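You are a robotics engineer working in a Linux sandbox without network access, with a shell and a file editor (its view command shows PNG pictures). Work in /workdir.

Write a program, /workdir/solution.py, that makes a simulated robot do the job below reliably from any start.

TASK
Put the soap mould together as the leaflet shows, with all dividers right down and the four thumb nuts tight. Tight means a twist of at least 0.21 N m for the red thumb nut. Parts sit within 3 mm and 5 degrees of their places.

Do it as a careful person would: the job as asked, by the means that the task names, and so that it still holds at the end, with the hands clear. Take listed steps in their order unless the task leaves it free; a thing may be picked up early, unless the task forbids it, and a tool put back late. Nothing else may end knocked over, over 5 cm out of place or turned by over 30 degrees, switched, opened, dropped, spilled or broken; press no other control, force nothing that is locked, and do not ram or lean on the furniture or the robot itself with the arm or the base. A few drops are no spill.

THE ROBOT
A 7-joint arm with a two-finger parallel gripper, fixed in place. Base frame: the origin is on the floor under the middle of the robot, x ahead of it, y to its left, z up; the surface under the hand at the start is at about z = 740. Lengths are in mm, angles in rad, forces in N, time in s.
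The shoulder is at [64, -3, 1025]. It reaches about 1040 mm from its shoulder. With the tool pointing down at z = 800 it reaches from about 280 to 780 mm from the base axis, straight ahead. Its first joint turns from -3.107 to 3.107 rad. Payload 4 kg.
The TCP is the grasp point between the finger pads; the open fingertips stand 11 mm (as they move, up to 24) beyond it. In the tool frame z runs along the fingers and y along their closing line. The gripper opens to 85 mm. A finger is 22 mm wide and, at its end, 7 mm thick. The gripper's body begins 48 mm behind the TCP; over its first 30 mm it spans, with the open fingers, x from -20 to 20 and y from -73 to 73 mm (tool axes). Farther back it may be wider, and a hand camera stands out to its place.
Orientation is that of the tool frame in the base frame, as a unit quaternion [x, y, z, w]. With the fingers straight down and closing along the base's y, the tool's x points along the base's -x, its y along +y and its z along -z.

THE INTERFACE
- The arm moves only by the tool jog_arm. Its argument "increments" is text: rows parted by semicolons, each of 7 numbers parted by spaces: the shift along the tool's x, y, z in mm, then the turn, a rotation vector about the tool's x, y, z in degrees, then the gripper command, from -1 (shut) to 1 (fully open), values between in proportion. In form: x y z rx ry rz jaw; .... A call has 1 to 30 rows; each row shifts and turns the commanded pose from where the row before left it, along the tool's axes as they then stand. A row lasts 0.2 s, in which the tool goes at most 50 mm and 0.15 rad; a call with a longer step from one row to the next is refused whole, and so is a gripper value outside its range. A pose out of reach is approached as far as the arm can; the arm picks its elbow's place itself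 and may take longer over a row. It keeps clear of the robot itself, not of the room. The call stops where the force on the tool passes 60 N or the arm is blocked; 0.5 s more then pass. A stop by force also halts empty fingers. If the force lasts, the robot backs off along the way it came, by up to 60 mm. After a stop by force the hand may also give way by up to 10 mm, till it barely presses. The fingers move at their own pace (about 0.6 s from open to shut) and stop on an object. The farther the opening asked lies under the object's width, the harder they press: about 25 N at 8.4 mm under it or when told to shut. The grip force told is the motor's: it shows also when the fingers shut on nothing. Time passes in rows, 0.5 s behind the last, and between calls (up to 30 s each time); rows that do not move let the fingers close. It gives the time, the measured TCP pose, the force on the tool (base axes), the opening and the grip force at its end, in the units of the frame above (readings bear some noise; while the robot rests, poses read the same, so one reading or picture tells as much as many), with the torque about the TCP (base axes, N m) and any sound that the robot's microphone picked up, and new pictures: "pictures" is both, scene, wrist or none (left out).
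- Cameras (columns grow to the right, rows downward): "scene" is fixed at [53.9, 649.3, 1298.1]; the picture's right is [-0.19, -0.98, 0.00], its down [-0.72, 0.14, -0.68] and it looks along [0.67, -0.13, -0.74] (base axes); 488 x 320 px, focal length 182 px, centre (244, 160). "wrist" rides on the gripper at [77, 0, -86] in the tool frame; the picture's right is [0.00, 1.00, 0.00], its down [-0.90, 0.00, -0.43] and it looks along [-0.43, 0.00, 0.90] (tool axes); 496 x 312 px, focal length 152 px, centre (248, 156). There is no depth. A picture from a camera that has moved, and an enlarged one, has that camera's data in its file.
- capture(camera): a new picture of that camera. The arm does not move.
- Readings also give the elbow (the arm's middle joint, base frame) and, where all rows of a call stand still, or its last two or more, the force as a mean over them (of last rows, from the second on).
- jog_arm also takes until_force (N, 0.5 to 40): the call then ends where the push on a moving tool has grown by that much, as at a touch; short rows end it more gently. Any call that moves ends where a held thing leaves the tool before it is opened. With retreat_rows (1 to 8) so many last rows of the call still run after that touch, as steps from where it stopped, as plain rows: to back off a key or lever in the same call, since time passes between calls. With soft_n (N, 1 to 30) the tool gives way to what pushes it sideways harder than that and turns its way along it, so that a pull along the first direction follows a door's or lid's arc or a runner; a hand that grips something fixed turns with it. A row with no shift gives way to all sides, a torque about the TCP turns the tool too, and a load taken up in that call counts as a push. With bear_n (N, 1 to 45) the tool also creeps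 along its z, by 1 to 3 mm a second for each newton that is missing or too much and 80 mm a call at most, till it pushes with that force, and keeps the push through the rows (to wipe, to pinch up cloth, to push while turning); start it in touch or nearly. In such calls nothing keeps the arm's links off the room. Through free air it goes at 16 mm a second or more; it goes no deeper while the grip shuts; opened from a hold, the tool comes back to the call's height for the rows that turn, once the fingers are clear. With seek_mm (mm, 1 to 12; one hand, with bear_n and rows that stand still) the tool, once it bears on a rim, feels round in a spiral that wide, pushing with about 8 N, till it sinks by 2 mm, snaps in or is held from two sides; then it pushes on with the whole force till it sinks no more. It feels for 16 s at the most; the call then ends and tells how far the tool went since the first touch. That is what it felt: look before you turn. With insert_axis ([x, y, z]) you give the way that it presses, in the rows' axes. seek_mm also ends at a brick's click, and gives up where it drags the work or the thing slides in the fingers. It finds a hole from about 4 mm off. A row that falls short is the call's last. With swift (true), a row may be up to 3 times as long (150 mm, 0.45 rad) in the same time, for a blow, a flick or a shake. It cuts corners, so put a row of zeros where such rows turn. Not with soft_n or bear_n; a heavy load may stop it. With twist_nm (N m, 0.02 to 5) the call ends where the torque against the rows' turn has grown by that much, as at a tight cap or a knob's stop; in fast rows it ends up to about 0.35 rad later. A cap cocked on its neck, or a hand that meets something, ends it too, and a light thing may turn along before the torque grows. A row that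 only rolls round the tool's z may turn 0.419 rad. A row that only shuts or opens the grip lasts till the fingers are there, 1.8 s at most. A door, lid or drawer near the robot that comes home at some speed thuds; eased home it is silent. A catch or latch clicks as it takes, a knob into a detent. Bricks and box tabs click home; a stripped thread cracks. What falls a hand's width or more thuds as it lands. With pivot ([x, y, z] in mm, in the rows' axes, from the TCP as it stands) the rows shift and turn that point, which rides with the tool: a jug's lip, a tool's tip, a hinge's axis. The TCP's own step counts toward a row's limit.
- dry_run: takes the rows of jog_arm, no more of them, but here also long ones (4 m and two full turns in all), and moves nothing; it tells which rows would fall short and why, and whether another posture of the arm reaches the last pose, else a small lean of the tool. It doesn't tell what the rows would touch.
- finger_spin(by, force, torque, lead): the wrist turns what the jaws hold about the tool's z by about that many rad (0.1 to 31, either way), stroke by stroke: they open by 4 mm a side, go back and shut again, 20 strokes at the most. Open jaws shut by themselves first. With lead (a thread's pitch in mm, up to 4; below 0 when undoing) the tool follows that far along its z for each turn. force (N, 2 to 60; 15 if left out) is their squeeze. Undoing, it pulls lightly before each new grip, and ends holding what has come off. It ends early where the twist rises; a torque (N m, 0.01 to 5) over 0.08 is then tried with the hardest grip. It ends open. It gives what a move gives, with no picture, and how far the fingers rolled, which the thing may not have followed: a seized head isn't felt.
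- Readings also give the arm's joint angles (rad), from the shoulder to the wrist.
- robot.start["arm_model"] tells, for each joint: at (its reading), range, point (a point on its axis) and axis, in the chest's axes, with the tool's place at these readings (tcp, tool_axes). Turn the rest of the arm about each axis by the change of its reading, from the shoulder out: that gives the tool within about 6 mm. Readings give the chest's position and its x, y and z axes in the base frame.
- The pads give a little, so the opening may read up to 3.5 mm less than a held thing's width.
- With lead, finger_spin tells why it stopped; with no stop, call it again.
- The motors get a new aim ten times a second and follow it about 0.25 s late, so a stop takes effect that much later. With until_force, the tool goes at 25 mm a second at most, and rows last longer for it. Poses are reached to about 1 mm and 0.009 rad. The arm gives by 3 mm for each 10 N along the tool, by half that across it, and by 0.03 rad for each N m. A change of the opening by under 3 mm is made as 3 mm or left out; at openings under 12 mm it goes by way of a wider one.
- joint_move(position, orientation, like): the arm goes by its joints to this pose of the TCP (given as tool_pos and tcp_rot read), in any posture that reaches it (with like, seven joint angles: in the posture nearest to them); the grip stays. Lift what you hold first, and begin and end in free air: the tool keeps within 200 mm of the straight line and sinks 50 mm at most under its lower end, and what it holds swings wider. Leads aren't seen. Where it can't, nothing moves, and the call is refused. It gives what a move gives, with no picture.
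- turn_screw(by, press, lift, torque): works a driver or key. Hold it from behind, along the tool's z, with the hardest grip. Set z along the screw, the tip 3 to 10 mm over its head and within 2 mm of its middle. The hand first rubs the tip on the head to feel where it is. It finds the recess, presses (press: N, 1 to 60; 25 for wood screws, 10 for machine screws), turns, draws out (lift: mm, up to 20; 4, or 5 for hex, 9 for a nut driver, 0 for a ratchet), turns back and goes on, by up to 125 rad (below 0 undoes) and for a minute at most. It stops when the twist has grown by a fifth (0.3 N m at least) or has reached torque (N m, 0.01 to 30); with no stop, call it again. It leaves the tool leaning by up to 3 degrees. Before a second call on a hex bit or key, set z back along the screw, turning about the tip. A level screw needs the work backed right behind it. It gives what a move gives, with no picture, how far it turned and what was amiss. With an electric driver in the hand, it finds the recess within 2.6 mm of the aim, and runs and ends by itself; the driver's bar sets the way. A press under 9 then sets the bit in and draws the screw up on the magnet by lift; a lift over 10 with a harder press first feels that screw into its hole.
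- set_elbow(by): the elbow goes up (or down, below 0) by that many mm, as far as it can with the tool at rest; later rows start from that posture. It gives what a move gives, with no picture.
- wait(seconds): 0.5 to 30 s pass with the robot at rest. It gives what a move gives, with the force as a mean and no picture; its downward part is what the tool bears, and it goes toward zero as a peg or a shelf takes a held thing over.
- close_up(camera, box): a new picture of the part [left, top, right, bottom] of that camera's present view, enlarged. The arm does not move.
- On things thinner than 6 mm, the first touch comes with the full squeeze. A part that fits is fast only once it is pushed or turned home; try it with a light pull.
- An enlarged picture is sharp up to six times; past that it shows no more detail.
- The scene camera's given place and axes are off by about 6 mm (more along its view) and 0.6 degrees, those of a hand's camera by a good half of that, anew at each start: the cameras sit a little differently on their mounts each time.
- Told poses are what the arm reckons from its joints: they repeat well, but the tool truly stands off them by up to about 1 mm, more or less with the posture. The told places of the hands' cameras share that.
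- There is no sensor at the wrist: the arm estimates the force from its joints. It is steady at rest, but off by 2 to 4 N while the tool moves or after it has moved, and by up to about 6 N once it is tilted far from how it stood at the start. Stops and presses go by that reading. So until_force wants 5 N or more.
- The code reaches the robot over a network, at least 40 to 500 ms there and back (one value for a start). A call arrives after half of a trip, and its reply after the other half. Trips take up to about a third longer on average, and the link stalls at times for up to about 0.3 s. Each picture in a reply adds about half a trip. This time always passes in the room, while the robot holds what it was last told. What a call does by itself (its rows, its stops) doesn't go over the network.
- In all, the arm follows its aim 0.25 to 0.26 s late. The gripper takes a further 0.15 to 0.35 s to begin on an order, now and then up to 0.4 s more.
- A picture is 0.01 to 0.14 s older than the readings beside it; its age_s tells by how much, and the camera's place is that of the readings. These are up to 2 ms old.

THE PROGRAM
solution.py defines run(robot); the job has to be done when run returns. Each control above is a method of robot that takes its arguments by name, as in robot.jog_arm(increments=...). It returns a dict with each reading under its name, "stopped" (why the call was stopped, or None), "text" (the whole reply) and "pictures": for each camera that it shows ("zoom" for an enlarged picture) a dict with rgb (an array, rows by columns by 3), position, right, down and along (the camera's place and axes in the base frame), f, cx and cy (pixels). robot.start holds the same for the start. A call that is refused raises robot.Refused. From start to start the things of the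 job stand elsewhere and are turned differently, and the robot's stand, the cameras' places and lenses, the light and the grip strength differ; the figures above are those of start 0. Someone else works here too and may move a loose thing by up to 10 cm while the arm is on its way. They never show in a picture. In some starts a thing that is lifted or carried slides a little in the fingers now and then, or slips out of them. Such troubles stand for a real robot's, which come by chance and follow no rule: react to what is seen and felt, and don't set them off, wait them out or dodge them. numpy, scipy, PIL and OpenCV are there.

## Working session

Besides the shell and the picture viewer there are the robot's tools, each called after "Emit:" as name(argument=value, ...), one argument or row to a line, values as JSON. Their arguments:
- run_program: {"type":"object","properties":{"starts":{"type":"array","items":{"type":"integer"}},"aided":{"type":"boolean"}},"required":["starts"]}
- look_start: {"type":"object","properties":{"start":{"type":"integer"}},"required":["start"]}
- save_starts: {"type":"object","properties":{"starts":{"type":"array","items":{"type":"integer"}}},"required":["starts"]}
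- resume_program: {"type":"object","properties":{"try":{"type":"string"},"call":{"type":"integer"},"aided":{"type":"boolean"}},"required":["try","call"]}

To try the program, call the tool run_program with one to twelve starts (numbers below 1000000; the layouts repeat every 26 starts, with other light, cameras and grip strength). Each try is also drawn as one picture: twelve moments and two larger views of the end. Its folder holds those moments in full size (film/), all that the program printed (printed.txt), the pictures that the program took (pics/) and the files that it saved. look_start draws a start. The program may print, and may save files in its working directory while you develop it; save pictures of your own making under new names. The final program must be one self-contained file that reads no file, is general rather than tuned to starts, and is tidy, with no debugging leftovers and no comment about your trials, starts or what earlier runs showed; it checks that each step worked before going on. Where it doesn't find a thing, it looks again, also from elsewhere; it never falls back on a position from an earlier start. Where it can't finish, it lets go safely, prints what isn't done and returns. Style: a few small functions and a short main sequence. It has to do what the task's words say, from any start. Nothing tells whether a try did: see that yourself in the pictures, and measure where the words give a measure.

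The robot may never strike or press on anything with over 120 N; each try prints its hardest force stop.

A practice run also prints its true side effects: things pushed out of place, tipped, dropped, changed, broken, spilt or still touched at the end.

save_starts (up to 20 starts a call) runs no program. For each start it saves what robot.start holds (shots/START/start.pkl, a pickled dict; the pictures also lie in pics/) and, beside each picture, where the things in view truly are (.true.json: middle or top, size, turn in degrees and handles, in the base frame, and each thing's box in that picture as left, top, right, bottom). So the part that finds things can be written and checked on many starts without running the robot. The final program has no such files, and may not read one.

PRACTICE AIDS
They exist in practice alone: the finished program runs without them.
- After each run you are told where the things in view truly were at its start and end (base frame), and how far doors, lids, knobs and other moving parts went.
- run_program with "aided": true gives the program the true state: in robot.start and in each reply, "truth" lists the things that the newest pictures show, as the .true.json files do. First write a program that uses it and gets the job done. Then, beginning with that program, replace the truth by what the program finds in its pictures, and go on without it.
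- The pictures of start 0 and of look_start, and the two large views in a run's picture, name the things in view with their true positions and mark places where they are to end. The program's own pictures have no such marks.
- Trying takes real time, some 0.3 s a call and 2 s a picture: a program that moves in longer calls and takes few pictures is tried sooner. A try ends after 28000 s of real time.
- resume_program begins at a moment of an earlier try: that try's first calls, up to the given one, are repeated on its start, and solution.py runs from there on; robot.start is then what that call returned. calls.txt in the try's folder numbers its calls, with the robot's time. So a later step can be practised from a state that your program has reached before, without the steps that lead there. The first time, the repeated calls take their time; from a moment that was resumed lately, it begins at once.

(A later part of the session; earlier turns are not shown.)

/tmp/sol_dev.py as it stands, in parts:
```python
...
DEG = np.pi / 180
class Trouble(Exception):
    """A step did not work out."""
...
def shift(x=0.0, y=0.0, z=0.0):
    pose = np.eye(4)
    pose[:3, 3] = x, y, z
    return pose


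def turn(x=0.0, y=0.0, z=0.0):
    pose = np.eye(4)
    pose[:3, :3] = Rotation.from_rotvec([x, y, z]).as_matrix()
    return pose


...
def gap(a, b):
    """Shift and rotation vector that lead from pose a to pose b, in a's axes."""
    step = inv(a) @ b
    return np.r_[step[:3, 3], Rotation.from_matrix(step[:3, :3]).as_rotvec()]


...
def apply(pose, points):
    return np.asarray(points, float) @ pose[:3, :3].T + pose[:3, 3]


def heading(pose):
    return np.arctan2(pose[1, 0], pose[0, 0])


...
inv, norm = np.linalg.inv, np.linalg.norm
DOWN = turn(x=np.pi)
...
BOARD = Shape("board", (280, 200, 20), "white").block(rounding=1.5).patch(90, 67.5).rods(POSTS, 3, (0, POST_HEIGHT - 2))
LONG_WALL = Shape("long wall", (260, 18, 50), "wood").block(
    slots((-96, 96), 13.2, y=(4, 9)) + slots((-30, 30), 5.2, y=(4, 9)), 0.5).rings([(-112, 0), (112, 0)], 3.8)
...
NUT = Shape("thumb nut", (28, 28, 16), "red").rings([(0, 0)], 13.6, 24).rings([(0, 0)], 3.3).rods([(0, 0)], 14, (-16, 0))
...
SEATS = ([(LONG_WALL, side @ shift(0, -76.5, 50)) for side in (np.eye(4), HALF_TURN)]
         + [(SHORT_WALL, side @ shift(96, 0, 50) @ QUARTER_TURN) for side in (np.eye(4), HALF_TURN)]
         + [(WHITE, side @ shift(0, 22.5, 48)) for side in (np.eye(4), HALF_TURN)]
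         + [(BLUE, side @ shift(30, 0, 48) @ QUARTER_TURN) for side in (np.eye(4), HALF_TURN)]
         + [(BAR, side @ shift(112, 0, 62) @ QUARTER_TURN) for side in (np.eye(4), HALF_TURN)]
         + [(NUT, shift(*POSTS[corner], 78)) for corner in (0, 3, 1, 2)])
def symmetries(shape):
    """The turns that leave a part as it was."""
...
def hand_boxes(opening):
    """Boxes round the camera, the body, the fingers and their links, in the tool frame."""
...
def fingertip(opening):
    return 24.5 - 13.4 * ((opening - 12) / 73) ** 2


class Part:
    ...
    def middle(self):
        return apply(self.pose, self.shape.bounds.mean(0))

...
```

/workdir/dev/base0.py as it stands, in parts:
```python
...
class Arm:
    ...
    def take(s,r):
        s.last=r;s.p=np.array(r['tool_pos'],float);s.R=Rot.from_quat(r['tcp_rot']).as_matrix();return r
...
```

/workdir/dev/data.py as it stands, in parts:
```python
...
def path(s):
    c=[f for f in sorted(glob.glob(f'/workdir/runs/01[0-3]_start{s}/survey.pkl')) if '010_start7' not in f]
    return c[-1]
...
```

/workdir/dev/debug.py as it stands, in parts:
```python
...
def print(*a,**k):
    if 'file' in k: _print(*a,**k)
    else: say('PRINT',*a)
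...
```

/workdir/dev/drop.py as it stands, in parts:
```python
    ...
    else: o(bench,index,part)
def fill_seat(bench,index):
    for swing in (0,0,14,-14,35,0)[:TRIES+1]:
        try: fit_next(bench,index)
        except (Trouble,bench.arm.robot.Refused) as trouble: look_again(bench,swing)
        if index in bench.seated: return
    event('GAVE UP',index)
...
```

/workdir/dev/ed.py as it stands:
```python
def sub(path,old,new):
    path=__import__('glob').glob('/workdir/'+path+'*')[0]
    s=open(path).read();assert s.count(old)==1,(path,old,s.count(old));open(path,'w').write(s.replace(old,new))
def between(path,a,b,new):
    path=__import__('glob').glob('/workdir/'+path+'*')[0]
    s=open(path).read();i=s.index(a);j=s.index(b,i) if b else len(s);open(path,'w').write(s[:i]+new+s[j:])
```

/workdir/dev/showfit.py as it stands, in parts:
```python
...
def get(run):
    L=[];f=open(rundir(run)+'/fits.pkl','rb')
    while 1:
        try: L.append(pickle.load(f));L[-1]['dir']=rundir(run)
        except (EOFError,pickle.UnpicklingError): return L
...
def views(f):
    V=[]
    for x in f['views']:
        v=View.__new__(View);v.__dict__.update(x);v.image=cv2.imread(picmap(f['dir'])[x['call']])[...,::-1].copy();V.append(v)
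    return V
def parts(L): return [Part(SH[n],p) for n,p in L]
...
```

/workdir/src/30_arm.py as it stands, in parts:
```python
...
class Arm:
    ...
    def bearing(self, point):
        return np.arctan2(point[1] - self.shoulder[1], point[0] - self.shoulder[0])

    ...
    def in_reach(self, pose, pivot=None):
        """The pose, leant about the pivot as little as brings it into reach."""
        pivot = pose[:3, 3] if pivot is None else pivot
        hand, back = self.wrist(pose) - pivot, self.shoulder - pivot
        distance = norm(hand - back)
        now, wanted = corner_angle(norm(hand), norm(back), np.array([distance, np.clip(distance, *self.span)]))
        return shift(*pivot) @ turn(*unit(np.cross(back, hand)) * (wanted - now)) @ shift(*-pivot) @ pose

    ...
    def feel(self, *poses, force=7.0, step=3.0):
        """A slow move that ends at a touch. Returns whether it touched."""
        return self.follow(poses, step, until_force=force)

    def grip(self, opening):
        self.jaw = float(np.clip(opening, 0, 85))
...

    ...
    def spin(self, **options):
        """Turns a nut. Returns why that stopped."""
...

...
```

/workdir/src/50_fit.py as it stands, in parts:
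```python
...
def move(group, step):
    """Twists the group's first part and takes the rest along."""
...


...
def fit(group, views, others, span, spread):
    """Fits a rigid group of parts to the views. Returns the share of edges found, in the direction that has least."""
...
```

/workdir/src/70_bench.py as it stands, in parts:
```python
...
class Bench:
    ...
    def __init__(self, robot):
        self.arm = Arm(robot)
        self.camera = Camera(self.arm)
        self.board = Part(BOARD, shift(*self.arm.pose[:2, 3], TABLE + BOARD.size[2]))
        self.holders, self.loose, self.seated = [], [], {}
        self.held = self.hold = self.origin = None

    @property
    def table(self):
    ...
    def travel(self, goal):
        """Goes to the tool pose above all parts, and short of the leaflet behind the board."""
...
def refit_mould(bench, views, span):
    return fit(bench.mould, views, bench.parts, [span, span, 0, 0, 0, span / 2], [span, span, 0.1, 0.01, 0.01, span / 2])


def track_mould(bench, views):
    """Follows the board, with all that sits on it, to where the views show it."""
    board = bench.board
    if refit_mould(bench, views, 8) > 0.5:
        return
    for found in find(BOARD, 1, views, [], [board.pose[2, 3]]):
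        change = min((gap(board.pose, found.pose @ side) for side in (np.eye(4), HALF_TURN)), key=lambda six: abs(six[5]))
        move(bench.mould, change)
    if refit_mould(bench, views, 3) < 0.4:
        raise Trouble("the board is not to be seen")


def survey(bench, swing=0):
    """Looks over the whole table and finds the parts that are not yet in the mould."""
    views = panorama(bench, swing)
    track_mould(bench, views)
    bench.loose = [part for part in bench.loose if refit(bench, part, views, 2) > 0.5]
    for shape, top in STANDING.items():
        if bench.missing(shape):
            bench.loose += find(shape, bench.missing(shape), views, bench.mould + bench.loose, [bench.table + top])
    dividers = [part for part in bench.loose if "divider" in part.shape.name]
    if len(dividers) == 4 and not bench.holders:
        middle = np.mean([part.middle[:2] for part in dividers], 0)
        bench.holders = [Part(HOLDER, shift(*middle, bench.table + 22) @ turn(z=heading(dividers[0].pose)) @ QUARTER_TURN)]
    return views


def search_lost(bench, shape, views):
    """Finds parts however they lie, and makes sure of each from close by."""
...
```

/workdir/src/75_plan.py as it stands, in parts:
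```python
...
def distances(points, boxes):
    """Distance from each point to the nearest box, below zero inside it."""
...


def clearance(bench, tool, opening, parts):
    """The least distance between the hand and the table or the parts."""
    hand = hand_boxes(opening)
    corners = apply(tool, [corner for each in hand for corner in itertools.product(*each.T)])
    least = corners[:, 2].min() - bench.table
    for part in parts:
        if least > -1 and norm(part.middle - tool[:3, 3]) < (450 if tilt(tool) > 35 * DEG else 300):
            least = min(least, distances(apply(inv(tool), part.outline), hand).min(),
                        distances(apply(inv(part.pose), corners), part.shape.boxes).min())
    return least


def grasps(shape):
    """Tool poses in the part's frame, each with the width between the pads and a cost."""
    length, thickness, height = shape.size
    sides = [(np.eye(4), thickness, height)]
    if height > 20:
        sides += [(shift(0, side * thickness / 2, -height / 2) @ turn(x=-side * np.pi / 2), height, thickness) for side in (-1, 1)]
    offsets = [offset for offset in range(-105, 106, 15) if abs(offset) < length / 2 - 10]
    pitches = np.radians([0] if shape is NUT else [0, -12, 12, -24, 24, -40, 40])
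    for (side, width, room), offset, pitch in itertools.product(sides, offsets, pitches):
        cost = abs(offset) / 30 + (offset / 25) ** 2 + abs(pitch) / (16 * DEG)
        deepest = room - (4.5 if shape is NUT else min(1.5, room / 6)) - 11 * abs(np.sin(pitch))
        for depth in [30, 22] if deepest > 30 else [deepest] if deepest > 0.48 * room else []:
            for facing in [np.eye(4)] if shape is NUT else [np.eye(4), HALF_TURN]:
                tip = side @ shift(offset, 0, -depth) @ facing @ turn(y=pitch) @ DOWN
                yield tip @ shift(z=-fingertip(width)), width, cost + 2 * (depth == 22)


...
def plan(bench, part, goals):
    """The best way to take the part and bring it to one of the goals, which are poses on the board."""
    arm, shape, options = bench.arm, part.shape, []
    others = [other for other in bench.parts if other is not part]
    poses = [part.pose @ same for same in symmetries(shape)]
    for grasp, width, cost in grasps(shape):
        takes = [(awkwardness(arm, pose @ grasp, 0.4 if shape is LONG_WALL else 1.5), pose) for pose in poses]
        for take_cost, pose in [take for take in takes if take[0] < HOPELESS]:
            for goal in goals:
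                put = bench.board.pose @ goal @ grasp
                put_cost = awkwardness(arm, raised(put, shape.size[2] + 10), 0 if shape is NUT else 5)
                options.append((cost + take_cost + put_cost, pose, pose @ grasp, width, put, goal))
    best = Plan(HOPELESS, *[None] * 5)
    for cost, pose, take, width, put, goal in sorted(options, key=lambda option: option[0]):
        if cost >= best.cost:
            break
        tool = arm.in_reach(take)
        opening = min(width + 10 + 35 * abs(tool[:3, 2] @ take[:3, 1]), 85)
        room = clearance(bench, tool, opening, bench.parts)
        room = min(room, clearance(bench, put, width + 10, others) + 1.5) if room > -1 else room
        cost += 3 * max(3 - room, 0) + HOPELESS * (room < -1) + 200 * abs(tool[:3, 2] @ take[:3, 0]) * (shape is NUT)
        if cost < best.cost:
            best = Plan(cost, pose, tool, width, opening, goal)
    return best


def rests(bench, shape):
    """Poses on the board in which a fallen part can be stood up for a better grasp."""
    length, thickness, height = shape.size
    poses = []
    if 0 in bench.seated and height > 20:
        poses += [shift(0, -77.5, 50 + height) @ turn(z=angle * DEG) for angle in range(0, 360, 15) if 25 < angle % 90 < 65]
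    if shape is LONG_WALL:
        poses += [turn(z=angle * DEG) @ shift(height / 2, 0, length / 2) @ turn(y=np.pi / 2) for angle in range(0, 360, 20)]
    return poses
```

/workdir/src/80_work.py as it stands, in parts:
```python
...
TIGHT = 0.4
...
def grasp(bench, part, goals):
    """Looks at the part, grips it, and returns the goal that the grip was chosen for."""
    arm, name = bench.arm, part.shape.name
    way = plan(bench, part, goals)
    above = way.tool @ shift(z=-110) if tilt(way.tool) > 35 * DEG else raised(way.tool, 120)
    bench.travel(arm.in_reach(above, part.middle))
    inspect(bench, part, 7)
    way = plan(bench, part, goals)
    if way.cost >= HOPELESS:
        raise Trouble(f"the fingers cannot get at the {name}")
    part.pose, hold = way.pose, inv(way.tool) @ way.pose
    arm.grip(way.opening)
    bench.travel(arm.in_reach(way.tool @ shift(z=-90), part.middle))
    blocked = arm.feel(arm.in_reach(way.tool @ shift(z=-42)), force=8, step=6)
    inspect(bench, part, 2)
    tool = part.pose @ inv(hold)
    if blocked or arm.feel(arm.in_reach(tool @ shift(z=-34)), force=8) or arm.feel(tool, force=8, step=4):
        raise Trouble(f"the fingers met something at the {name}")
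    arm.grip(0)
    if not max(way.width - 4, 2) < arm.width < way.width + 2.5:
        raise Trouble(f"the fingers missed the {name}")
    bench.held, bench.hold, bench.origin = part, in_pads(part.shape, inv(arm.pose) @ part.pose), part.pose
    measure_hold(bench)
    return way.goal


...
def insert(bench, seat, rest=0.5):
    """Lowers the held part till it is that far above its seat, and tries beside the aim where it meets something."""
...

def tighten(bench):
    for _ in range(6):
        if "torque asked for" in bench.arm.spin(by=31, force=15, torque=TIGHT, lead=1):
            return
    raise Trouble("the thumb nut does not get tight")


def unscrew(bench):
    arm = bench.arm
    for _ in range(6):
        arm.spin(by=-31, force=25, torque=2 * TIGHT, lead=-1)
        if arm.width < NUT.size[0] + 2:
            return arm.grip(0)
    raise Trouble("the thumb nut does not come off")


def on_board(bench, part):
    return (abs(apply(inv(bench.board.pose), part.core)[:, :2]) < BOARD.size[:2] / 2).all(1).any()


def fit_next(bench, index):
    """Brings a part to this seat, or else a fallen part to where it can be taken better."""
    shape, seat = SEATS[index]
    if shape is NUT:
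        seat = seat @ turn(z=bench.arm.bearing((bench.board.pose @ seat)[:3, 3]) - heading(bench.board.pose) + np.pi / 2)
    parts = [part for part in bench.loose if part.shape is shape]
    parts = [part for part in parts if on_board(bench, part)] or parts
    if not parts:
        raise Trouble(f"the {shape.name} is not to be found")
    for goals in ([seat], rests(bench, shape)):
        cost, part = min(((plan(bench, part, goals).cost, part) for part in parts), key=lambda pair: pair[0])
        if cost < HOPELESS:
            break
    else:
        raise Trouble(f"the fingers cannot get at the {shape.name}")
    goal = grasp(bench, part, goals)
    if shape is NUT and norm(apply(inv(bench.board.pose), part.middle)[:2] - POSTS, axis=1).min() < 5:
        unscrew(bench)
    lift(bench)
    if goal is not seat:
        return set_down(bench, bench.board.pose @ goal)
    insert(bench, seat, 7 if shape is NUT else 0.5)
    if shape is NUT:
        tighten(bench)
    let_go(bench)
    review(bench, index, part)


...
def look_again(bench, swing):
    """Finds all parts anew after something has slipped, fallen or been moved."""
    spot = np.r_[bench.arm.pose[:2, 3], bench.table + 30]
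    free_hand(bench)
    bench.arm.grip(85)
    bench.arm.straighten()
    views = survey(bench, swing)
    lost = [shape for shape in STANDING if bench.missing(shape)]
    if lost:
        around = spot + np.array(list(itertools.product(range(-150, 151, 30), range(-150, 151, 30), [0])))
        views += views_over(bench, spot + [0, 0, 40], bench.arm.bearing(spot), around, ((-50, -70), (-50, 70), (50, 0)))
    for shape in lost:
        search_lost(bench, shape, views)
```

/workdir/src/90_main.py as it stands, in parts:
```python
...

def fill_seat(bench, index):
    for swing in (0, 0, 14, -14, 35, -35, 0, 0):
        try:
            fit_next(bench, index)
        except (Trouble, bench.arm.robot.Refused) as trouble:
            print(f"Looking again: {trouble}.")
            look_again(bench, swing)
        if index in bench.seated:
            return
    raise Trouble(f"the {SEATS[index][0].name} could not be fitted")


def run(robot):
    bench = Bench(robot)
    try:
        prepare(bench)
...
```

Emit:
run_program(
  starts=[28,36,38],
  aided=true,
)

```text
start 28: the program ran to its end; ended at 559 s after 277 calls; force stops 0; side effects: none; picture: runs/026_start28/film.png
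truly, at the start (base frame, mm): soap mould board middle [462.0, 432.0, 788.0], turned -45.0 degrees; long mould wall middle [232.0, 774.0, 765.0], turned -35.0 degrees; short mould wall middle [194.0, 622.0, 765.0], turned -43.0 degrees; long mould wall middle [241.0, 656.0, 765.0], turned -50.0 degrees; short mould wall middle [145.0, 595.0, 765.0], turned -60.0 degrees; white divider middle [726.0, 276.0, 772.0], turned -64.0 degrees; blue divider middle [658.0, 243.0, 772.0], turned -64.0 degrees; clamp bar middle [78.0, 534.0, 746.0], turned -34.0 degrees; white divider middle [760.0, 293.0, 772.0], turned -64.0 degrees; blue divider middle [692.0, 259.0, 772.0], turned -64.0 degrees; clamp bar middle [570.0, 110.0, 746.0], turned -79.0 degrees; red thumb nut middle [292.0, 353.0, 748.0], turned -166.0 degrees; red thumb nut middle [445.0, 251.0, 748.0], turned -139.0 degrees; red thumb nut middle [371.0, 298.0, 748.0], turned 43.0 degrees; red thumb nut middle [406.0, 136.0, 748.0], turned -89.0 degrees; divider holder middle [709.0, 268.0, 751.0], turned -64.0 degrees
truly, at the end (base frame, mm): soap mould board middle [462.0, 432.0, 788.0], turned -45.0 degrees; long mould wall middle [232.0, 774.0, 765.0], turned -35.0 degrees; short mould wall middle [194.0, 622.0, 765.0], turned -43.0 degrees; long mould wall middle [241.0, 656.0, 765.0], turned -50.0 degrees; short mould wall middle [145.0, 595.0, 765.0], turned -60.0 degrees; white divider middle [167.0, 386.0, 742.0], turned -143.0 degrees; blue divider middle [658.0, 243.0, 772.0], turned -64.0 degrees; clamp bar middle [78.0, 534.0, 746.0], turned -34.0 degrees; white divider middle [760.0, 293.0, 772.0], turned -64.0 degrees; blue divider middle [692.0, 259.0, 772.0], turned -64.0 degrees; clamp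 bar middle [570.0, 110.0, 746.0], turned -79.0 degrees; red thumb nut middle [292.0, 353.0, 748.0], turned -166.0 degrees; red thumb nut middle [445.0, 251.0, 748.0], turned -139.0 degrees; red thumb nut middle [371.0, 298.0, 748.0], turned 43.0 degrees; red thumb nut middle [406.0, 136.0, 748.0], turned -89.0 degrees
white divider [166.53 391.72 741.34] [-0.   -1.    0.01]
45 5 0 0 z 2.0/2.0 F0 1.3 | w 48.4 F 5.2 z -0.1 w2 48.4 c 100 (90, [747.0, 751.0])
45 10 0 0 z 2.2/2.2 F0 2.9 | w 48.1 F 6.1 z -0.0 w2 48.1 c 112 (90, [747.0, 752.0])
45 15 0 0 z 2.4/2.4 F0 3.0 | w 48.4 F 5.7 z 0.2 w2 48.4 c 124 (89, [747.0, 752.0])
45 5 0 2 z 2.2/2.2 F0 0.7 | w 48.1 F 3.1 z -0.1 w2 48.1 c 137 (90, [748.0, 752.0])
45 5 46.5 0 z 1.9/1.9 F0 3.5 | w 48.4 F 4.7 z 0.4 w2 48.1 c 149 (90, [747.0, 752.0])
45 5 46.5 2 z 2.1/2.1 F0 1.7 | w 48.1 F 2.3 z 0.1 w2 48.1 c 162 (89, [744.0, 753.0])
0 5 0 0 z 2.1/2.1 F0 3.2 | w 48.1 F 3.5 z -0.0 w2 48.1 c 175 (90, [748.0, 752.0])
0 5 0 2 z 1.8/1.8 F0 1.8 | w 48.1 F 0.0 z -0.2 w2 48.1 c 189 (90, [747.0, 751.0])
60 10 0 0 z 12.0/12.0 F0 0.8 | w 48.1 F 0.8 z 11.8 w2 47.6 c 202 (90, [760.0, 764.0])
45 10 46.5 0 z 3.1/3.1 F0 2.3 | w 48.1 F 7.2 z 0.6 w2 48.1 c 215 (88, [746.0, 754.0])
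15 5 0 1 z 1.8/1.8 F0 2.1 | w 48.1 F 2.1 z 0.0 w2 48.1 c 229 (90, [748.0, 752.0])
45 5 0 1 z 1.8/1.8 F0 1.9 | w 48.4 F 5.4 z -0.1 w2 48.4 c 243 (90, [747.0, 751.0])
45 10 0 0 z 2.3/2.3 F0 4.4 | w 48.4 F 6.5 z 0.1 w2 48.4 c 256 (90, [747.0, 752.0])
45 5 0 0 z 1.7/1.7 F0 2.1 | w 48.4 F 4.2 z 0.1 w2 48.4 c 268 (89, [747.0, 752.0])
['[150] hold white divider changed [-0.9 -2.4 -0. ] err [ 1.2  0.1 -1.5]']

start 36: the program ran to its end; ended at 519 s after 277 calls; force stops 0; side effects: none; picture: runs/026_start36/film.png
truly, at the start (base frame, mm): soap mould board middle [522.0, 386.0, 788.0], turned -45.0 degrees; long mould wall middle [405.0, 688.0, 765.0], turned -48.0 degrees; short mould wall middle [255.0, 580.0, 765.0], turned -57.0 degrees; long mould wall middle [317.0, 611.0, 765.0], turned -37.0 degrees; short mould wall middle [241.0, 439.0, 765.0], turned -41.0 degrees; white divider middle [780.0, 156.0, 772.0], turned -50.0 degrees; blue divider middle [722.0, 107.0, 772.0], turned -50.0 degrees; clamp bar middle [161.0, 418.0, 746.0], turned -39.0 degrees; white divider middle [809.0, 180.0, 772.0], turned -50.0 degrees; blue divider middle [751.0, 131.0, 772.0], turned -50.0 degrees; clamp bar middle [565.0, 96.0, 746.0], turned -38.0 degrees; red thumb nut middle [364.0, 306.0, 748.0], turned 158.0 degrees; red thumb nut middle [340.0, 232.0, 748.0], turned 93.0 degrees; red thumb nut middle [406.0, 273.0, 748.0], turned 107.0 degrees; red thumb nut middle [422.0, 167.0, 748.0], turned 4.0 degrees
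truly, at the end (base frame, mm): soap mould board middle [522.0, 386.0, 788.0], turned -45.0 degrees; long mould wall middle [405.0, 688.0, 765.0], turned -48.0 degrees; short mould wall middle [255.0, 580.0, 765.0], turned -57.0 degrees; long mould wall middle [317.0, 611.0, 765.0], turned -37.0 degrees; short mould wall middle [241.0, 439.0, 765.0], turned -41.0 degrees; white divider middle [780.0, 156.0, 772.0], turned -50.0 degrees; blue divider middle [522.0, 390.0, 762.0], turned 136.0 degrees; clamp bar middle [161.0, 418.0, 746.0], turned -39.0 degrees; white divider middle [809.0, 180.0, 772.0], turned -50.0 degrees; blue divider middle [751.0, 131.0, 772.0], turned -50.0 degrees; clamp bar middle [565.0, 96.0, 746.0], turned -38.0 degrees; red thumb nut middle [364.0, 306.0, 748.0], turned 158.0 degrees; red thumb nut middle [340.0, 232.0, 748.0], turned 93.0 degrees; red thumb nut middle [406.0, 273.0, 748.0], turned 107.0 degrees; red thumb nut middle [422.0, 167.0, 748.0], turned 4.0 degrees
blue divider [527.23 391.38 763.19] [ 0.   -1.    0.01]
45 5 0 0 z 3.0/3.0 F0 0.9 | w 48.5 F 2.6 z 0.8 w2 48.5 c 100 (90, [769.0, 773.0])
45 10 0 0 z 1.1/1.1 F0 4.1 | w 47.9 F 3.3 z 0.9 w2 47.9 c 112 (90, [766.0, 770.0])
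45 15 0 0 z 2.5/2.5 F0 12.9 | w 48.5 F 12.2 z 0.8 w2 48.5 c 124 (89, [760.0, 765.0])
45 5 0 2 z 3.0/2.9 F0 1.5 | w 47.9 F -1.1 z 0.8 w2 47.9 c 137 (90, [768.0, 772.0])
45 5 46.5 0 z 2.9/2.9 F0 2.3 | w 47.9 F 4.4 z 1.0 w2 47.9 c 150 (90, [768.0, 773.0])
45 5 46.5 2 z 2.8/2.8 F0 0.5 | w 47.9 F -2.6 z 0.7 w2 47.9 c 164 (90, [768.0, 772.0])
0 5 0 0 z 3.0/3.0 F0 0.9 | w 47.9 F 4.0 z 1.0 w2 47.9 c 176 (90, [769.0, 773.0])
0 5 0 2 z 3.0/3.0 F0 1.8 | w 47.9 F 0.0 z 0.5 w2 47.9 c 189 (90, [768.0, 773.0])
60 10 0 0 z 2.0/2.0 F0 2.2 | w 47.9 F 4.6 z 1.0 w2 47.9 c 202 (90, [767.0, 772.0])
45 10 46.5 0 z 2.7/2.8 F0 3.1 | w 47.9 F 3.9 z 0.9 w2 47.9 c 215 (90, [768.0, 772.0])
15 5 0 1 z 2.9/2.9 F0 1.6 | w 47.9 F 2.7 z 0.7 w2 47.9 c 228 (90, [768.0, 773.0])
45 5 0 1 z 3.0/3.0 F0 0.2 | w 47.9 F 3.1 z 0.8 w2 47.9 c 242 (90, [768.0, 772.0])
45 10 0 0 z 2.2/2.3 F0 1.6 | w 47.9 F 3.2 z 0.6 w2 47.9 c 255 (90, [767.0, 772.0])
45 5 0 0 z 2.8/2.9 F0 2.6 | w 47.9 F 1.5 z 0.9 w2 47.9 c 268 (90, [769.0, 773.0])
[]

start 38: the program ran to its end; ended at 543 s after 290 calls; force stops 0; side effects: none; picture: runs/026_start38/film.png
truly, at the start (base frame, mm): soap mould board middle [539.0, 321.0, 788.0], turned -45.0 degrees; long mould wall middle [343.0, 641.0, 765.0], turned -37.0 degrees; short mould wall middle [314.0, 518.0, 765.0], turned -43.0 degrees; long mould wall middle [333.0, 565.0, 765.0], turned -41.0 degrees; short mould wall middle [316.0, 426.0, 765.0], turned -47.0 degrees; white divider middle [713.0, 76.0, 772.0], turned -34.0 degrees; blue divider middle [671.0, 13.0, 772.0], turned -34.0 degrees; clamp bar middle [223.0, 387.0, 746.0], turned -39.0 degrees; white divider middle [734.0, 108.0, 772.0], turned -34.0 degrees; blue divider middle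 [692.0, 45.0, 772.0], turned -34.0 degrees; clamp bar middle [580.0, 5.0, 746.0], turned 135.0 degrees; red thumb nut middle [341.0, 283.0, 748.0], turned 23.0 degrees; red thumb nut middle [378.0, 228.0, 748.0], turned 74.0 degrees; red thumb nut middle [484.0, 145.0, 748.0], turned 88.0 degrees; red thumb nut middle [553.0, 114.0, 748.0], turned 81.0 degrees
truly, at the end (base frame, mm): soap mould board middle [539.0, 321.0, 788.0], turned -45.0 degrees; long mould wall middle [343.0, 641.0, 765.0], turned -37.0 degrees; short mould wall middle [314.0, 518.0, 765.0], turned -43.0 degrees; long mould wall middle [333.0, 565.0, 765.0], turned -41.0 degrees; short mould wall middle [316.0, 426.0, 765.0], turned -47.0 degrees; white divider middle [713.0, 76.0, 772.0], turned -34.0 degrees; blue divider middle [671.0, 13.0, 772.0], turned -34.0 degrees; clamp bar middle [223.0, 387.0, 746.0], turned -39.0 degrees; white divider middle [734.0, 108.0, 772.0], turned -34.0 degrees; blue divider middle [544.0, 326.0, 762.0], turned 130.0 degrees; clamp bar middle [580.0, 5.0, 746.0], turned 135.0 degrees; red thumb nut middle [341.0, 283.0, 748.0], turned 23.0 degrees; red thumb nut middle [378.0, 228.0, 748.0], turned 74.0 degrees; red thumb nut middle [484.0, 145.0, 748.0], turned 88.0 degrees; red thumb nut middle [553.0, 114.0, 748.0], turned 81.0 degrees
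blue divider [546.29 327.36 762.08] [ 0.   -1.    0.01]
45 5 0 0 z 2.3/2.3 F0 3.1 | w 48.1 F 6.8 z 0.6 w2 48.1 c 119 (90, [768.0, 772.0])
45 10 0 0 z 2.7/2.7 F0 3.2 | w 48.1 F 7.1 z 0.7 w2 48.1 c 131 (90, [768.0, 773.0])
45 15 0 0 z 2.3/2.4 F0 1.8 | w 48.1 F 5.0 z 0.5 w2 48.1 c 143 (90, [769.0, 773.0])
45 5 0 2 z 2.5/2.5 F0 3.1 | w 48.1 F 2.2 z 0.4 w2 48.1 c 156 (90, [768.0, 772.0])
45 5 46.5 0 z 2.3/2.4 F0 1.6 | w 48.1 F 3.7 z 0.5 w2 48.1 c 168 (90, [768.0, 773.0])
45 5 46.5 2 z 2.4/2.4 F0 2.0 | w 48.1 F 1.2 z 0.5 w2 48.1 c 181 (90, [768.0, 772.0])
0 5 0 0 z 2.4/2.5 F0 2.7 | w 48.1 F 6.3 z 0.6 w2 48.1 c 193 (90, [768.0, 773.0])
0 5 0 2 z 2.6/2.7 F0 1.6 | w 48.1 F 4.7 z 0.2 w2 48.1 c 206 (90, [768.0, 772.0])
60 10 0 0 z 2.4/2.3 F0 2.2 | w 48.1 F 6.1 z 0.3 w2 48.1 c 219 (90, [768.0, 772.0])
45 10 46.5 0 z 2.3/2.3 F0 3.5 | w 48.1 F 8.1 z 0.5 w2 48.1 c 231 (90, [768.0, 772.0])
15 5 0 1 z 2.6/2.6 F0 2.6 | w 48.1 F 3.6 z 0.3 w2 48.1 c 244 (90, [768.0, 773.0])
45 5 0 1 z 2.4/2.4 F0 3.2 | w 48.1 F 4.4 z 0.3 w2 48.1 c 257 (90, [767.0, 772.0])
45 10 0 0 z 2.4/2.4 F0 2.3 | w 48.1 F 6.9 z 0.4 w2 48.1 c 269 (90, [768.0, 772.0])
45 5 0 0 z 2.6/2.6 F0 0.6 | w 48.1 F 7.1 z 0.4 w2 48.1 c 281 (89, [768.0, 772.0])
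["[160] short [ 13.8 -22.9  96.7  -1.7   0.6  10.4] [1.403, 0.838, 1.583, 2.0, -1.485, 1.171, -3.051] the shoulder); short by 6.0 mm and 0.07 rad)\njoints allow a turn about the tool's z of: [0.0, -6.283]\nchest position: [0.2, 0.1, 1024.8]\nchest axes: [[1.0, 0.0, 0.0], [0.0, 1.0, 0.0], [0.0, 0.0, 1.0]]"]
```

```bash
cd /workdir && awk '/c136\] EVENT lost/,/STOPPED/' runs/023_start34/log.txt | grep -v "truth\|PRINT\|^joints\|^chest\|^elbow" | sed 's/pred.*//; s/{.force.: //' | cut -c1-170 | tail -42
```

```text
[226 c142]   fit 95 short wall q0.44 [-0.32 -0.36  0.05  0.52  0.03 -0.1 ] n 43
[226 c142] EVENT lost 80 short wall found [(array([374.,  28., 746.]), array([-0.  , -0.96, -0.29]), array([ 151.3, -427.2,  -19.5]))]
[226 c142] PART 0 long wall
[226 c142]   plan long wall 1 cost 200.0 1.0s
[226 c142]   plan long wall 18 cost 3.0 w 50.0 open 60 [ 0. 13. 25. 90. -0. -0.] tilt 7 1.7s
[226 c142]   plan long wall 18 cost 3.0 w 50.0 open 60 [ 0. 13. 25. 90. -0. -0.] tilt 7 3.3s
[237 c145]   fit 96 long wall q0.83 [ 0.09  0.04  0.29 -0.13  0.05 -0.03] n 2
[237 c145]   plan long wall 18 cost 3.0 w 50.0 open 60 [ 0. 13. 25. 90.  0.  0.] tilt 7 5.1s
[241 c146]   grip 60.0 60.5 0.0 F [-1.4, -1.0, -0.2] J [1.187, 0.597, 0.264, 1.56, -0.038, 1.03, -1.606] 
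[246 c148]   feel 8, 'step': 6} False left [0.05 0.   0.33] [ 0.11 -0.08 -0.01] F [0.7, -0.5, -0.5] w 60.5
[246 c150]   fit 97 long wall q0.70 [ 0.09  0.01  0.24 -0.19  0.01 -0.  ] n 2
[248 c151]   feel 8} False left [ 0.03 -0.35  0.15] [-0.09 -0.08  0.  ] F [0.0, -0.6, -0.1] w 60.5
[251 c152]   feel 8, 'step': 4} False left [ 0.2  -0.1  -0.12] [-0.09 -0.08  0.  ] F [0.1, -0.8, -2.0] w 60.5
[253 c153]   grip 0 50.3 30.0 F [-0.3, -1.3, -1.8] J [1.176, 0.791, 0.251, 1.658, -0.101, 0.75, -1.581] 
[253 c156]   fit 98 long wall q0.00 [ 0.9  -0.28 -0.21 -0.01  0.05 -0.08] n 3
[262 c161]   HOLD 99 long wall changed [0. 0. 0. 0. 0. 0.] true-est [-0.92  0.22 -0.52] (90, [819.0, 1080.0])
[266 c162]   feel 6, 'step': 3} False left [-0.1   0.14  0.1 ] [-0.02  0.01 -0.05] F [-1.8, -0.7, -0.5] w 49.9
[269 c163]   feel 6, 'step': 3} False left [-0.2   0.04  0.  ] [-0.02  0.01 -0.05] F [-1.2, -0.5, -0.3] w 49.9
[271 c164]   feel 6, 'step': 1} False left [-0.4   0.14 -2.1 ] [-0.02  0.01 -0.05] F [-0.7, -2.0, 4.3] w 49.9
[273 c165]   feel 6, 'step': 1} True left [ -0.6    0.04 -15.  ] [ 0.03  0.07 -0.1 ] F [-1.0, -1.4, 0.8] w 49.9
[274 c166]   grip 60.3 60.5 0.1 F [-0.8, -1.3, 0.7] J [-0.028, 1.208, 0.017, 1.504, -1.319, 1.707, -0.41] 
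[277 c167] EVENT short [ 2.5 -0.2 -4.4  0.2  1.3 -0. ] [-0.094, 1.232, 0.03, 1.449, -1.271, 1.772, -0.429] 429]
[277 c167] PART 0 long wall
[277 c167]   plan long wall 1 cost 7.9 w 18.0 open 28 [  16.   -0.   11.   62.    0. -169.] tilt 50 0.6s
[277 c167]   plan long wall 1 cost 7.9 w 18.0 open 28 [  16.   -0.   11.   62.    0. -169.] tilt 50 0.5s
[301 c173]   fit 100 long wall q0.16 [ 0.02 -3.71  3.49 -3.67 -0.    0.  ] n 2
[301 c173] EVENT trouble 0 the long wall is not where it was
[301 c173] ['fit_next', 'grasp', 'inspect']
[302 c174]   grip 70.8 70.6 0.1 F [-0.7, 0.6, -0.1] J [0.22, 0.353, -1.03, 2.37, 1.716, 0.946, 0.855] 
[312 c177]   grip 85 85.0 0.0 F [-1.1, -0.7, -1.6] J [0.279, 0.257, -0.531, 1.461, 0.124, 1.464, -0.122] 
[348 c213]   fit 101 board q0.20 [-7.69  8.71 -0.01 -0.   -0.    1.29] n 28
[348 c213]   fit 102 board q0.72 [-0.1   0.38  0.51  0.    0.   -0.3 ] n 28
[348 c213]   fit 103 board q0.26 [-1.01  0.    0.24  0.    0.   -0.28] n 28
[348 c213]   fit 104 board q0.29 [ 0.81 -0.38  0.39  0.    0.    0.1 ] n 28
[348 c213]   fit 105 board q0.28 [-0.42 -2.56  0.04  0.    0.   -1.02] n 28
[348 c213]   fit 106 board q0.22 [-1.45  0.51  0.03  0.    0.   -0.89] n 28
[348 c213]   fit 107 board q0.24 [ 0.59 -0.43  1.13  0.    0.   -0.03] n 28
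[348 c213]   fit 108 board q0.28 [-0.24 -0.38  0.16  0.    0.   -1.19] n 28
[348 c213]   fit 109 board q0.24 [2.94 0.32 0.53 0.   0.   0.24] n 28
[348 c213]   fit 110 board q0.29 [ 0.37  1.03 -0.13  0.    0.   -0.62] n 28
[348 c213]   fit 111 board q0.20 [-0.01  0.   -0.01 -0.   -0.    0.  ] n 28
[348 c213] EVENT STOPPED the board is not to be seen
```

View /workdir/runs/023_start34/film.png

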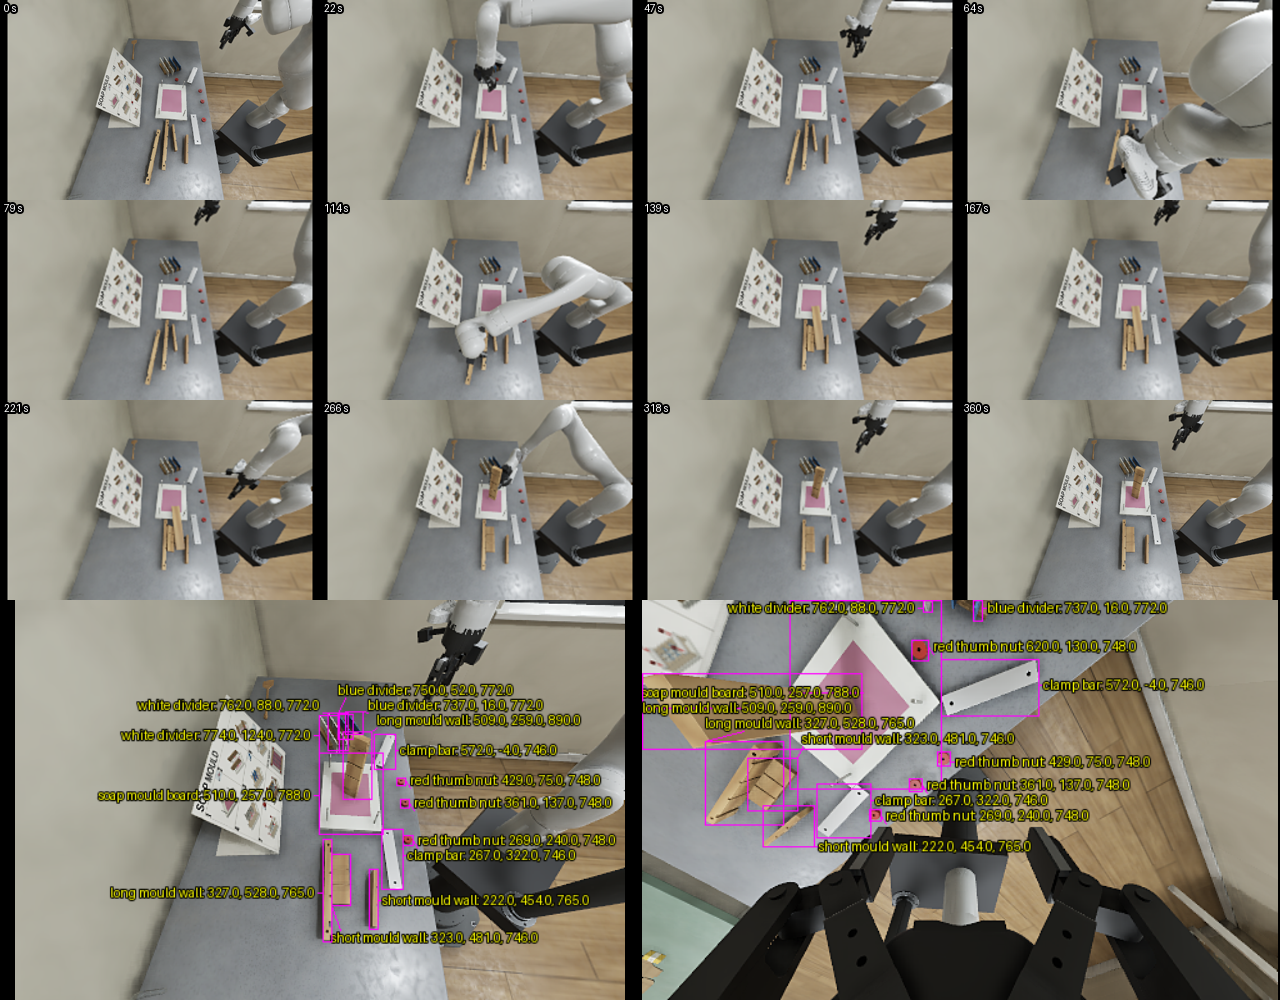

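```bash
cd /workdir && for f in 019_start25 022_start33 022_start6 023_start28 024_start41 024_start43; do grep -E "grip 0 |left the tool|EVENT lost|SURVEY" runs/$f/log.txt | grep -B1 -A2 "left the tool" | sed 's/F \[.*//; s/; the commanded.*//; s/array//g' | cut -c1-140 | sed "s/^/$f /" | grep -v "^$f --"; done
```

```text
019_start25 [1337 c700]   grip 0 27.6 25.9 
019_start25 [1347 c712] EVENT text heard: thud | stopped in row 10: the held thing left the tool
019_start25 [1387 c752] SURVEY missing {'thumb nut': 1}
019_start25 [1447 c773] EVENT lost 270 thumb nut found [(([ 627., -273.,  829.]), ([0.03, 0.04, 1.  ]), ([ 1.1,  0.2, -0.8]))]
019_start25 [1472 c783]   grip 0 26.8 26.1 
019_start25 [1481 c788] EVENT text stopped in row 27: the held thing left the tool
022_start33 [156 c110]   grip 0 18.1 44.7 
022_start33 [160 c115] EVENT text stopped in row 4: the held thing left the tool
022_start33 [195 c155] SURVEY missing {'long wall': 1}
022_start33 [232 c180] EVENT lost 68 long wall found [(([451., 743., 749.]), ([ 0.  , -1.  ,  0.01]), ([0.2, 0.1, 0.3]))]
022_start6 [495 c345]   grip 0 4.0 24.2 
022_start6 [497 c349] EVENT text stopped in row 6: the held thing left the tool
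022_start6 [533 c389] SURVEY missing {}
022_start6 [556 c398]   grip 0 4.0 24.5 
023_start28 [2072 c1108]   grip 0 48.1 21.1 
023_start28 [2076 c1112] EVENT text stopped in row 6: the held thing left the tool
023_start28 [2129 c1152] SURVEY missing {'blue divider': 1}
023_start28 [2166 c1173] EVENT lost 453 blue divider found [(([406., 392., 811.]), ([ 0.  , -1.  , -0.02]), ([-0.7, -0.5, -1. ]))]
023_start28 [2353 c1266]   grip 0 36.0 22.4 
023_start28 [2360 c1271] EVENT text stopped in row 4: the held thing left the tool
023_start28 [2423 c1315] SURVEY missing {}
023_start28 [2457 c1327]   grip 0 36.0 22.2 
024_start41 [787 c432]   grip 0 36.1 41.7 
024_start41 [791 c436] EVENT text stopped in row 5: the held thing left the tool
024_start41 [842 c476] SURVEY missing {}
024_start41 [920 c525] SURVEY missing {}
024_start41 [1023 c583]   grip 0 36.1 42.1 
024_start41 [1029 c588] EVENT text stopped in row 5: the held thing left the tool
024_start41 [1078 c628] SURVEY missing {}
024_start41 [1105 c639]   grip 0 36.1 41.6 
024_start43 [169 c116]   grip 0 17.9 37.7 
024_start43 [171 c120] EVENT text stopped in row 6: the held thing left the tool
024_start43 [206 c160] SURVEY missing {}
024_start43 [233 c172]   grip 0 17.9 38.4 
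024_start43 [258 c192] EVENT text stopped in row 30: the held thing left the tool
024_start43 [292 c232] SURVEY missing {'long wall': 1}
024_start43 [321 c256] EVENT lost 92 long wall found [(([493., 466., 785.]), ([-0., -0.,  1.]), ([ 0.5, -0.7, -0.4]))]
```

```bash
cd /workdir && grep -H "torque" runs/02[12]*/printed.txt | cut -c1-330; grep -h "spin" runs/022_start1/log.txt | cut -c1-200; grep -h "^TIGHT" runs/022_start1/solution.py; grep -h "spin" runs/024_start4*/log.txt | grep stopped | sed 's/.*rolled: //; s/the twist at the wrist rose to the torque asked for/OK/' | tr '\n' ';'
```

```text
runs/022_start1/printed.txt:torque [0.25, 0.28, 0.35, 0.28, 0.28, 0.35, 0.3, 0.3, 0.3, 0.28, 0.17, 0.07, 0.23, 0.45, 0.52, 0.41, 0.16, 0.26, 0.28, 0.45, 0.71]
runs/022_start11/printed.txt:torque [0.54, 0.62]
runs/022_start15/printed.txt:torque [0.35, 0.35, 0.35, 0.22, 0.35, 0.2, 0.27, 0.23, 0.15, 0.15, 0.21, 0.17, 0.2, 0.43, 0.42, 0.42, 0.52, 0.61]
runs/022_start25/printed.txt:torque [0.35, 0.34, 0.26, 0.35, 0.32, 0.39, 0.41, 0.4, 0.39, 0.35, 0.21, 0.31, 0.41, 0.12, 0.18, 0.07, 0.0, 0.1, -0.02, 0.03, 0.36, 0.44, 0.5, 0.35, 0.34, 0.36, 0.37, 0.27, 0.25, 0.35, 0.27, 0.08, 0.09, 0.16, 0.15, 0.1, -0.1, -0.07, 0.33, 0.43, 0.45, 0.55, 0.29, 0.35, 0.28]
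runs/022_start6/printed.txt:torque [0.45, 0.28, 0.49, 0.33, 0.45, 0.53, 0.46, 0.42, 0.45, 0.42, 0.49, 0.28, 0.3, 0.28, 0.04, 0.15, 0.16, 0.15, 0.46, 0.42, 0.38, 0.56, 0.4, 0.26, 0.57, 0.51, 0.42, 0.56, 0.36, 0.39, 0.4, 0.3, 0.16, 0.28, 0.17, 0.11, 0.11, 0.0, -0.05, 0.37, 0.68]
[882 c541]   spin [354.9, 364.1, 856.4] [0.22, 0.12, -0.06] fingers rolled: 17.802 | strokes: 6
[942 c542]   spin [355.2, 364.2, 853.9] [0.11, 0.28, 0.14] fingers rolled: 12.566 | strokes: 5
[1019 c543]   spin [355.0, 364.0, 852.4] [0.02, 0.39, -0.01] fingers rolled: 12.793 | strokes: 7 | stopped: the twist at the wrist rose to the torque asked for
[1138 c588]   spin [355.4, 364.0, 852.6] [0.13, 0.17, -0.04] fingers rolled: -12.06 | strokes: 6
[1208 c589]   spin [355.0, 364.7, 854.8] [0.08, 0.24, 0.04] fingers rolled: -12.392 | strokes: 5
[1277 c590]   spin [354.9, 364.4, 857.7] [-0.03, 0.26, -0.16] fingers rolled: -12.566 | strokes: 5
[1297 c591]   spin [354.6, 364.0, 864.2] [0.06, 0.17, -0.08] fingers rolled: -3.142 | strokes: 2 | stopped: it has come off its thread and is still held
TIGHT = 0.3
7.645 | strokes: 5 | stopped: OK;4.957 | strokes: 4 | stopped: OK;7.4 | strokes: 5 | stopped: OK;9.652 | strokes: 6 | stopped: OK;7.645 | strokes: 5 | stopped: OK;5.166 | strokes: 5 | stopped: OK;4.957 | strokes: 5 | stopped: OK;8.098 | strokes: 5 | stopped: OK;0.192 | strokes: 2 | stopped: OK;5.847 | strokes: 5 | stopped: OK;12.13 | strokes: 6 | stopped: OK;5.603 | strokes: 5 | stopped: OK;6.964 | strokes: 5 | stopped: OK;12.13 | strokes: 7 | stopped: OK;5.76 | strokes: 5 | stopped: OK;7.627 | strokes: 6 | stopped: OK;7.854 | strokes: 6 | stopped: OK;8.988 | strokes: 6 | stopped: OK;5.847 | strokes: 4 | stopped: OK;8.098 | strokes: 5 | stopped: OK;
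```

```bash
cd /workdir && python - <<'E'
import sys;sys.path.insert(0,'dev')
from ed import *
# board tracking over wider spans
between('src/70','def track_mould','def survey','''def track_mould(bench, views):
    """Follows the board, with all that sits on it, to where the views show it."""
    start = bench.board.pose
    for span in (8, 25, 50, 100):
        if refit_mould(bench, views, span) > 0.5:
            return
        move(bench.mould, gap(bench.board.pose, start))
    raise Trouble("the board is not to be seen")


''')
sub('src/70','''    return fit(bench.mould, views, bench.parts, [span, span, 0, 0, 0, span / 2], [span, span, 0.1, 0.01, 0.01, span / 2])''',
'''    spin = min(span / 2, 15)
    return fit(bench.mould, views, bench.parts, [span, span, 0, 0, 0, spin], [span, span, 0.1, 0.01, 0.01, spin])''')
sub('src/75','''    """The least distance between the hand and the table or the parts."""
    hand = hand_boxes(opening)
''','''    """The least distance between the hand, here and on its way in or out, and the table or the parts."""
    hand = hand_boxes(opening) - [[0, 0, 45], [0, 0, 0]]
''')
sub('src/75','''    pitches = np.radians([0] if shape is NUT else [0, -12, 12, -24, 24, -40, 40])''','''    pitches = np.radians([0, -40, 40] if shape is NUT else [0, -12, 12, -24, 24, -40, 40])''')
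sub('src/75','''        deepest = room - (4.5 if shape is NUT else min(1.5, room / 6)) - 11 * abs(np.sin(pitch))
        for depth in [30, 22] if deepest > 30 else [deepest] if deepest > 0.48 * room else []:''',
'''        deepest = min(room - min(1.5, room / 6) - 11 * abs(np.sin(pitch)), 11.5 if shape is NUT else 30)
        for depth in [30, 22] if deepest == 30 else [deepest] if deepest > 0.45 * room else []:''')
sub('src/75','''    poses = [part.pose @ same for same in symmetries(shape)]
''','''    poses = [part.pose @ same for same in symmetries(shape)]
    screwing = shape is NUT and len(goals) == 1
''')
sub('src/75','0 if shape is NUT else 5)','0 if screwing else 5)')
sub('src/75','+ 200 * abs(tool[:3, 2] @ take[:3, 0]) * (shape is NUT)','+ 320 * abs(tool[:3, 2] @ pose[:3, 0]) * screwing')
sub('src/75','''    if shape is LONG_WALL:
        poses +=''','''    if shape is NUT:
        poses += [shift(x, 0, 62 + height) @ turn(z=angle * DEG) for x in (-112, 112) for angle in range(0, 360, 45)]
    if shape is LONG_WALL:
        poses +=''')
sub('src/80','''    arm.grip(0)
    if not max''','''    if "divider" in name and way.width == part.shape.size[2]:
        arm.feel(tool @ shift(z=6), force=5, step=1)
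    arm.grip(0)
    if not max''')
between('src/80','def tighten','def unscrew','''def tighten(bench):
    """Turns the nut until it has stopped the wrist at the full torque twice running."""
    stops = 0
    for _ in range(9):
        stops = stops + 1 if "torque asked for" in bench.arm.spin(by=31, force=15, torque=TIGHT, lead=1) else 0
        if stops == 2:
            return
    raise Trouble("the thumb nut does not get tight")


''')
sub('src/80','''def on_board(bench, part):''','''def drag(bench, part):
    """Presses on a part that the fingers cannot take, and draws it to where there is room and reach."""
    arm, others = bench.arm, [other for other in bench.parts if other is not part]

    def merit(step):
        rooms = [min(distances(apply(inv(other.pose), part.outline + share * step), other.shape.boxes).min() for other in others)
                 for share in (0.3, 0.6, 1)]
        radius = norm((part.middle + step - arm.shoulder)[:2])
        return min(rooms[-1], 25) + 20 * min(*rooms, 0) - max(radius - 680, norm(bench.board.middle[:2]) - 160 - radius, 0)

    step = max((apply(turn(z=angle * DEG), [length, 0, 0]) for angle in range(0, 360, 20) for length in (25, 50, 80)), key=merit)
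    top = part.middle + [0, 0, min(part.shape.size / 2 / (abs(part.pose[2, :3]) + 1e-6))]
    tools = [arm.in_reach(shift(*top) @ turn(z=arm.bearing(top) + angle * DEG) @ DOWN @ shift(z=-fingertip(12)), top)
             for angle in (0, -30, 30, -60, 60, -90, 90)]
    tool = max(tools, key=lambda tool: min(clearance(bench, tool, 0, others), 5))
    arm.grip(0)
    bench.travel(arm.in_reach(tool @ shift(z=-60), top))
    if arm.feel(tool @ shift(z=-10), tool @ shift(z=14), step=2):
        arm.feel(shift(*step) @ arm.aim @ shift(z=1.5), force=12)
    raise Trouble(f"the {part.shape.name} had to be drawn out")


def on_board(bench, part):''')
sub('src/80','''    else:
        raise Trouble(f"the fingers cannot get at the {shape.name}")
    goal = grasp''','''    else:
        drag(bench, part)
    goal = grasp''')
between('src/90','def fill_seat','def run','''def fill_seat(bench, index):
    for swing in (0, 0, 14, -14, 35, -35, 0, 0, 14, -14, 0, 0):
        try:
            if bench.unsure:
                look_again(bench, swing)
            fit_next(bench, index)
        except (Trouble, bench.arm.robot.Refused) as trouble:
            print(f"Looking again: {trouble}.")
            bench.unsure = True
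        if index in bench.seated:
            return
    raise Trouble(f"the {SEATS[index][0].name} could not be fitted")


''')
sub('src/90','for swing in (0, 0, 14, -14, 35, -35, 0, 0, 14, -14, 0, 0):','for swing in (0, 0, 0, 14, -14, 35, -35, 0, 0, 14, -14, 0):')
sub('src/70','''        self.held = self.hold = self.origin = None
''','''        self.held = self.hold = self.origin = None
        self.unsure = False
''')
sub('src/80','''        search_lost(bench, shape, views)
''','''        search_lost(bench, shape, views)
    bench.unsure = False
''')
E
cd dev; python - <<'E'
from showfit import *
import types
L=get('023_start34');f=L[101];V=views(f)
b=types.SimpleNamespace(board=Part(BOARD,f['p0']));b.mould=[b.board];b.parts=b.mould+parts(f['others'])
o=refit_mould
def refit_mould(b,v,s):
    q=o(b,v,s);print(s,q,b.board.pose[:3,3],heading(b.board.pose)/DEG);return q
track_mould(b,V);good=b.board.pose
rng=np.random.default_rng(0)
for k in range(6):
    b.board.pose=good@shift(*rng.uniform(-70,70,2))@turn(z=rng.uniform(-12,12)*DEG);print('--',gap(good,b.board.pose))
    try: track_mould(b,V)
    except Trouble: print('FAIL')
E
ls ../runs/022_start33/state*
```

```text
-- [ 19.17 -32.23   0.    -0.    -0.    -0.19]
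-- [-67.69  43.86   0.    -0.    -0.     0.17]
-- [14.93 32.13  0.   -0.    0.    0.02]
-- [60.91 44.22  0.   -0.   -0.   -0.21]
-- [ 50.04 -65.3   -0.    -0.    -0.     0.1 ]
-- [-45.41  50.85   0.    -0.    -0.     0.02]
../runs/022_start33/state180.pkl
../runs/022_start33/state220.pkl
../runs/022_start33/state260.pkl
../runs/022_start33/state300.pkl
../runs/022_start33/state340.pkl
../runs/022_start33/state380.pkl
../runs/022_start33/state420.pkl
../runs/022_start33/state54.pkl
../runs/022_start33/state99.pkl
```

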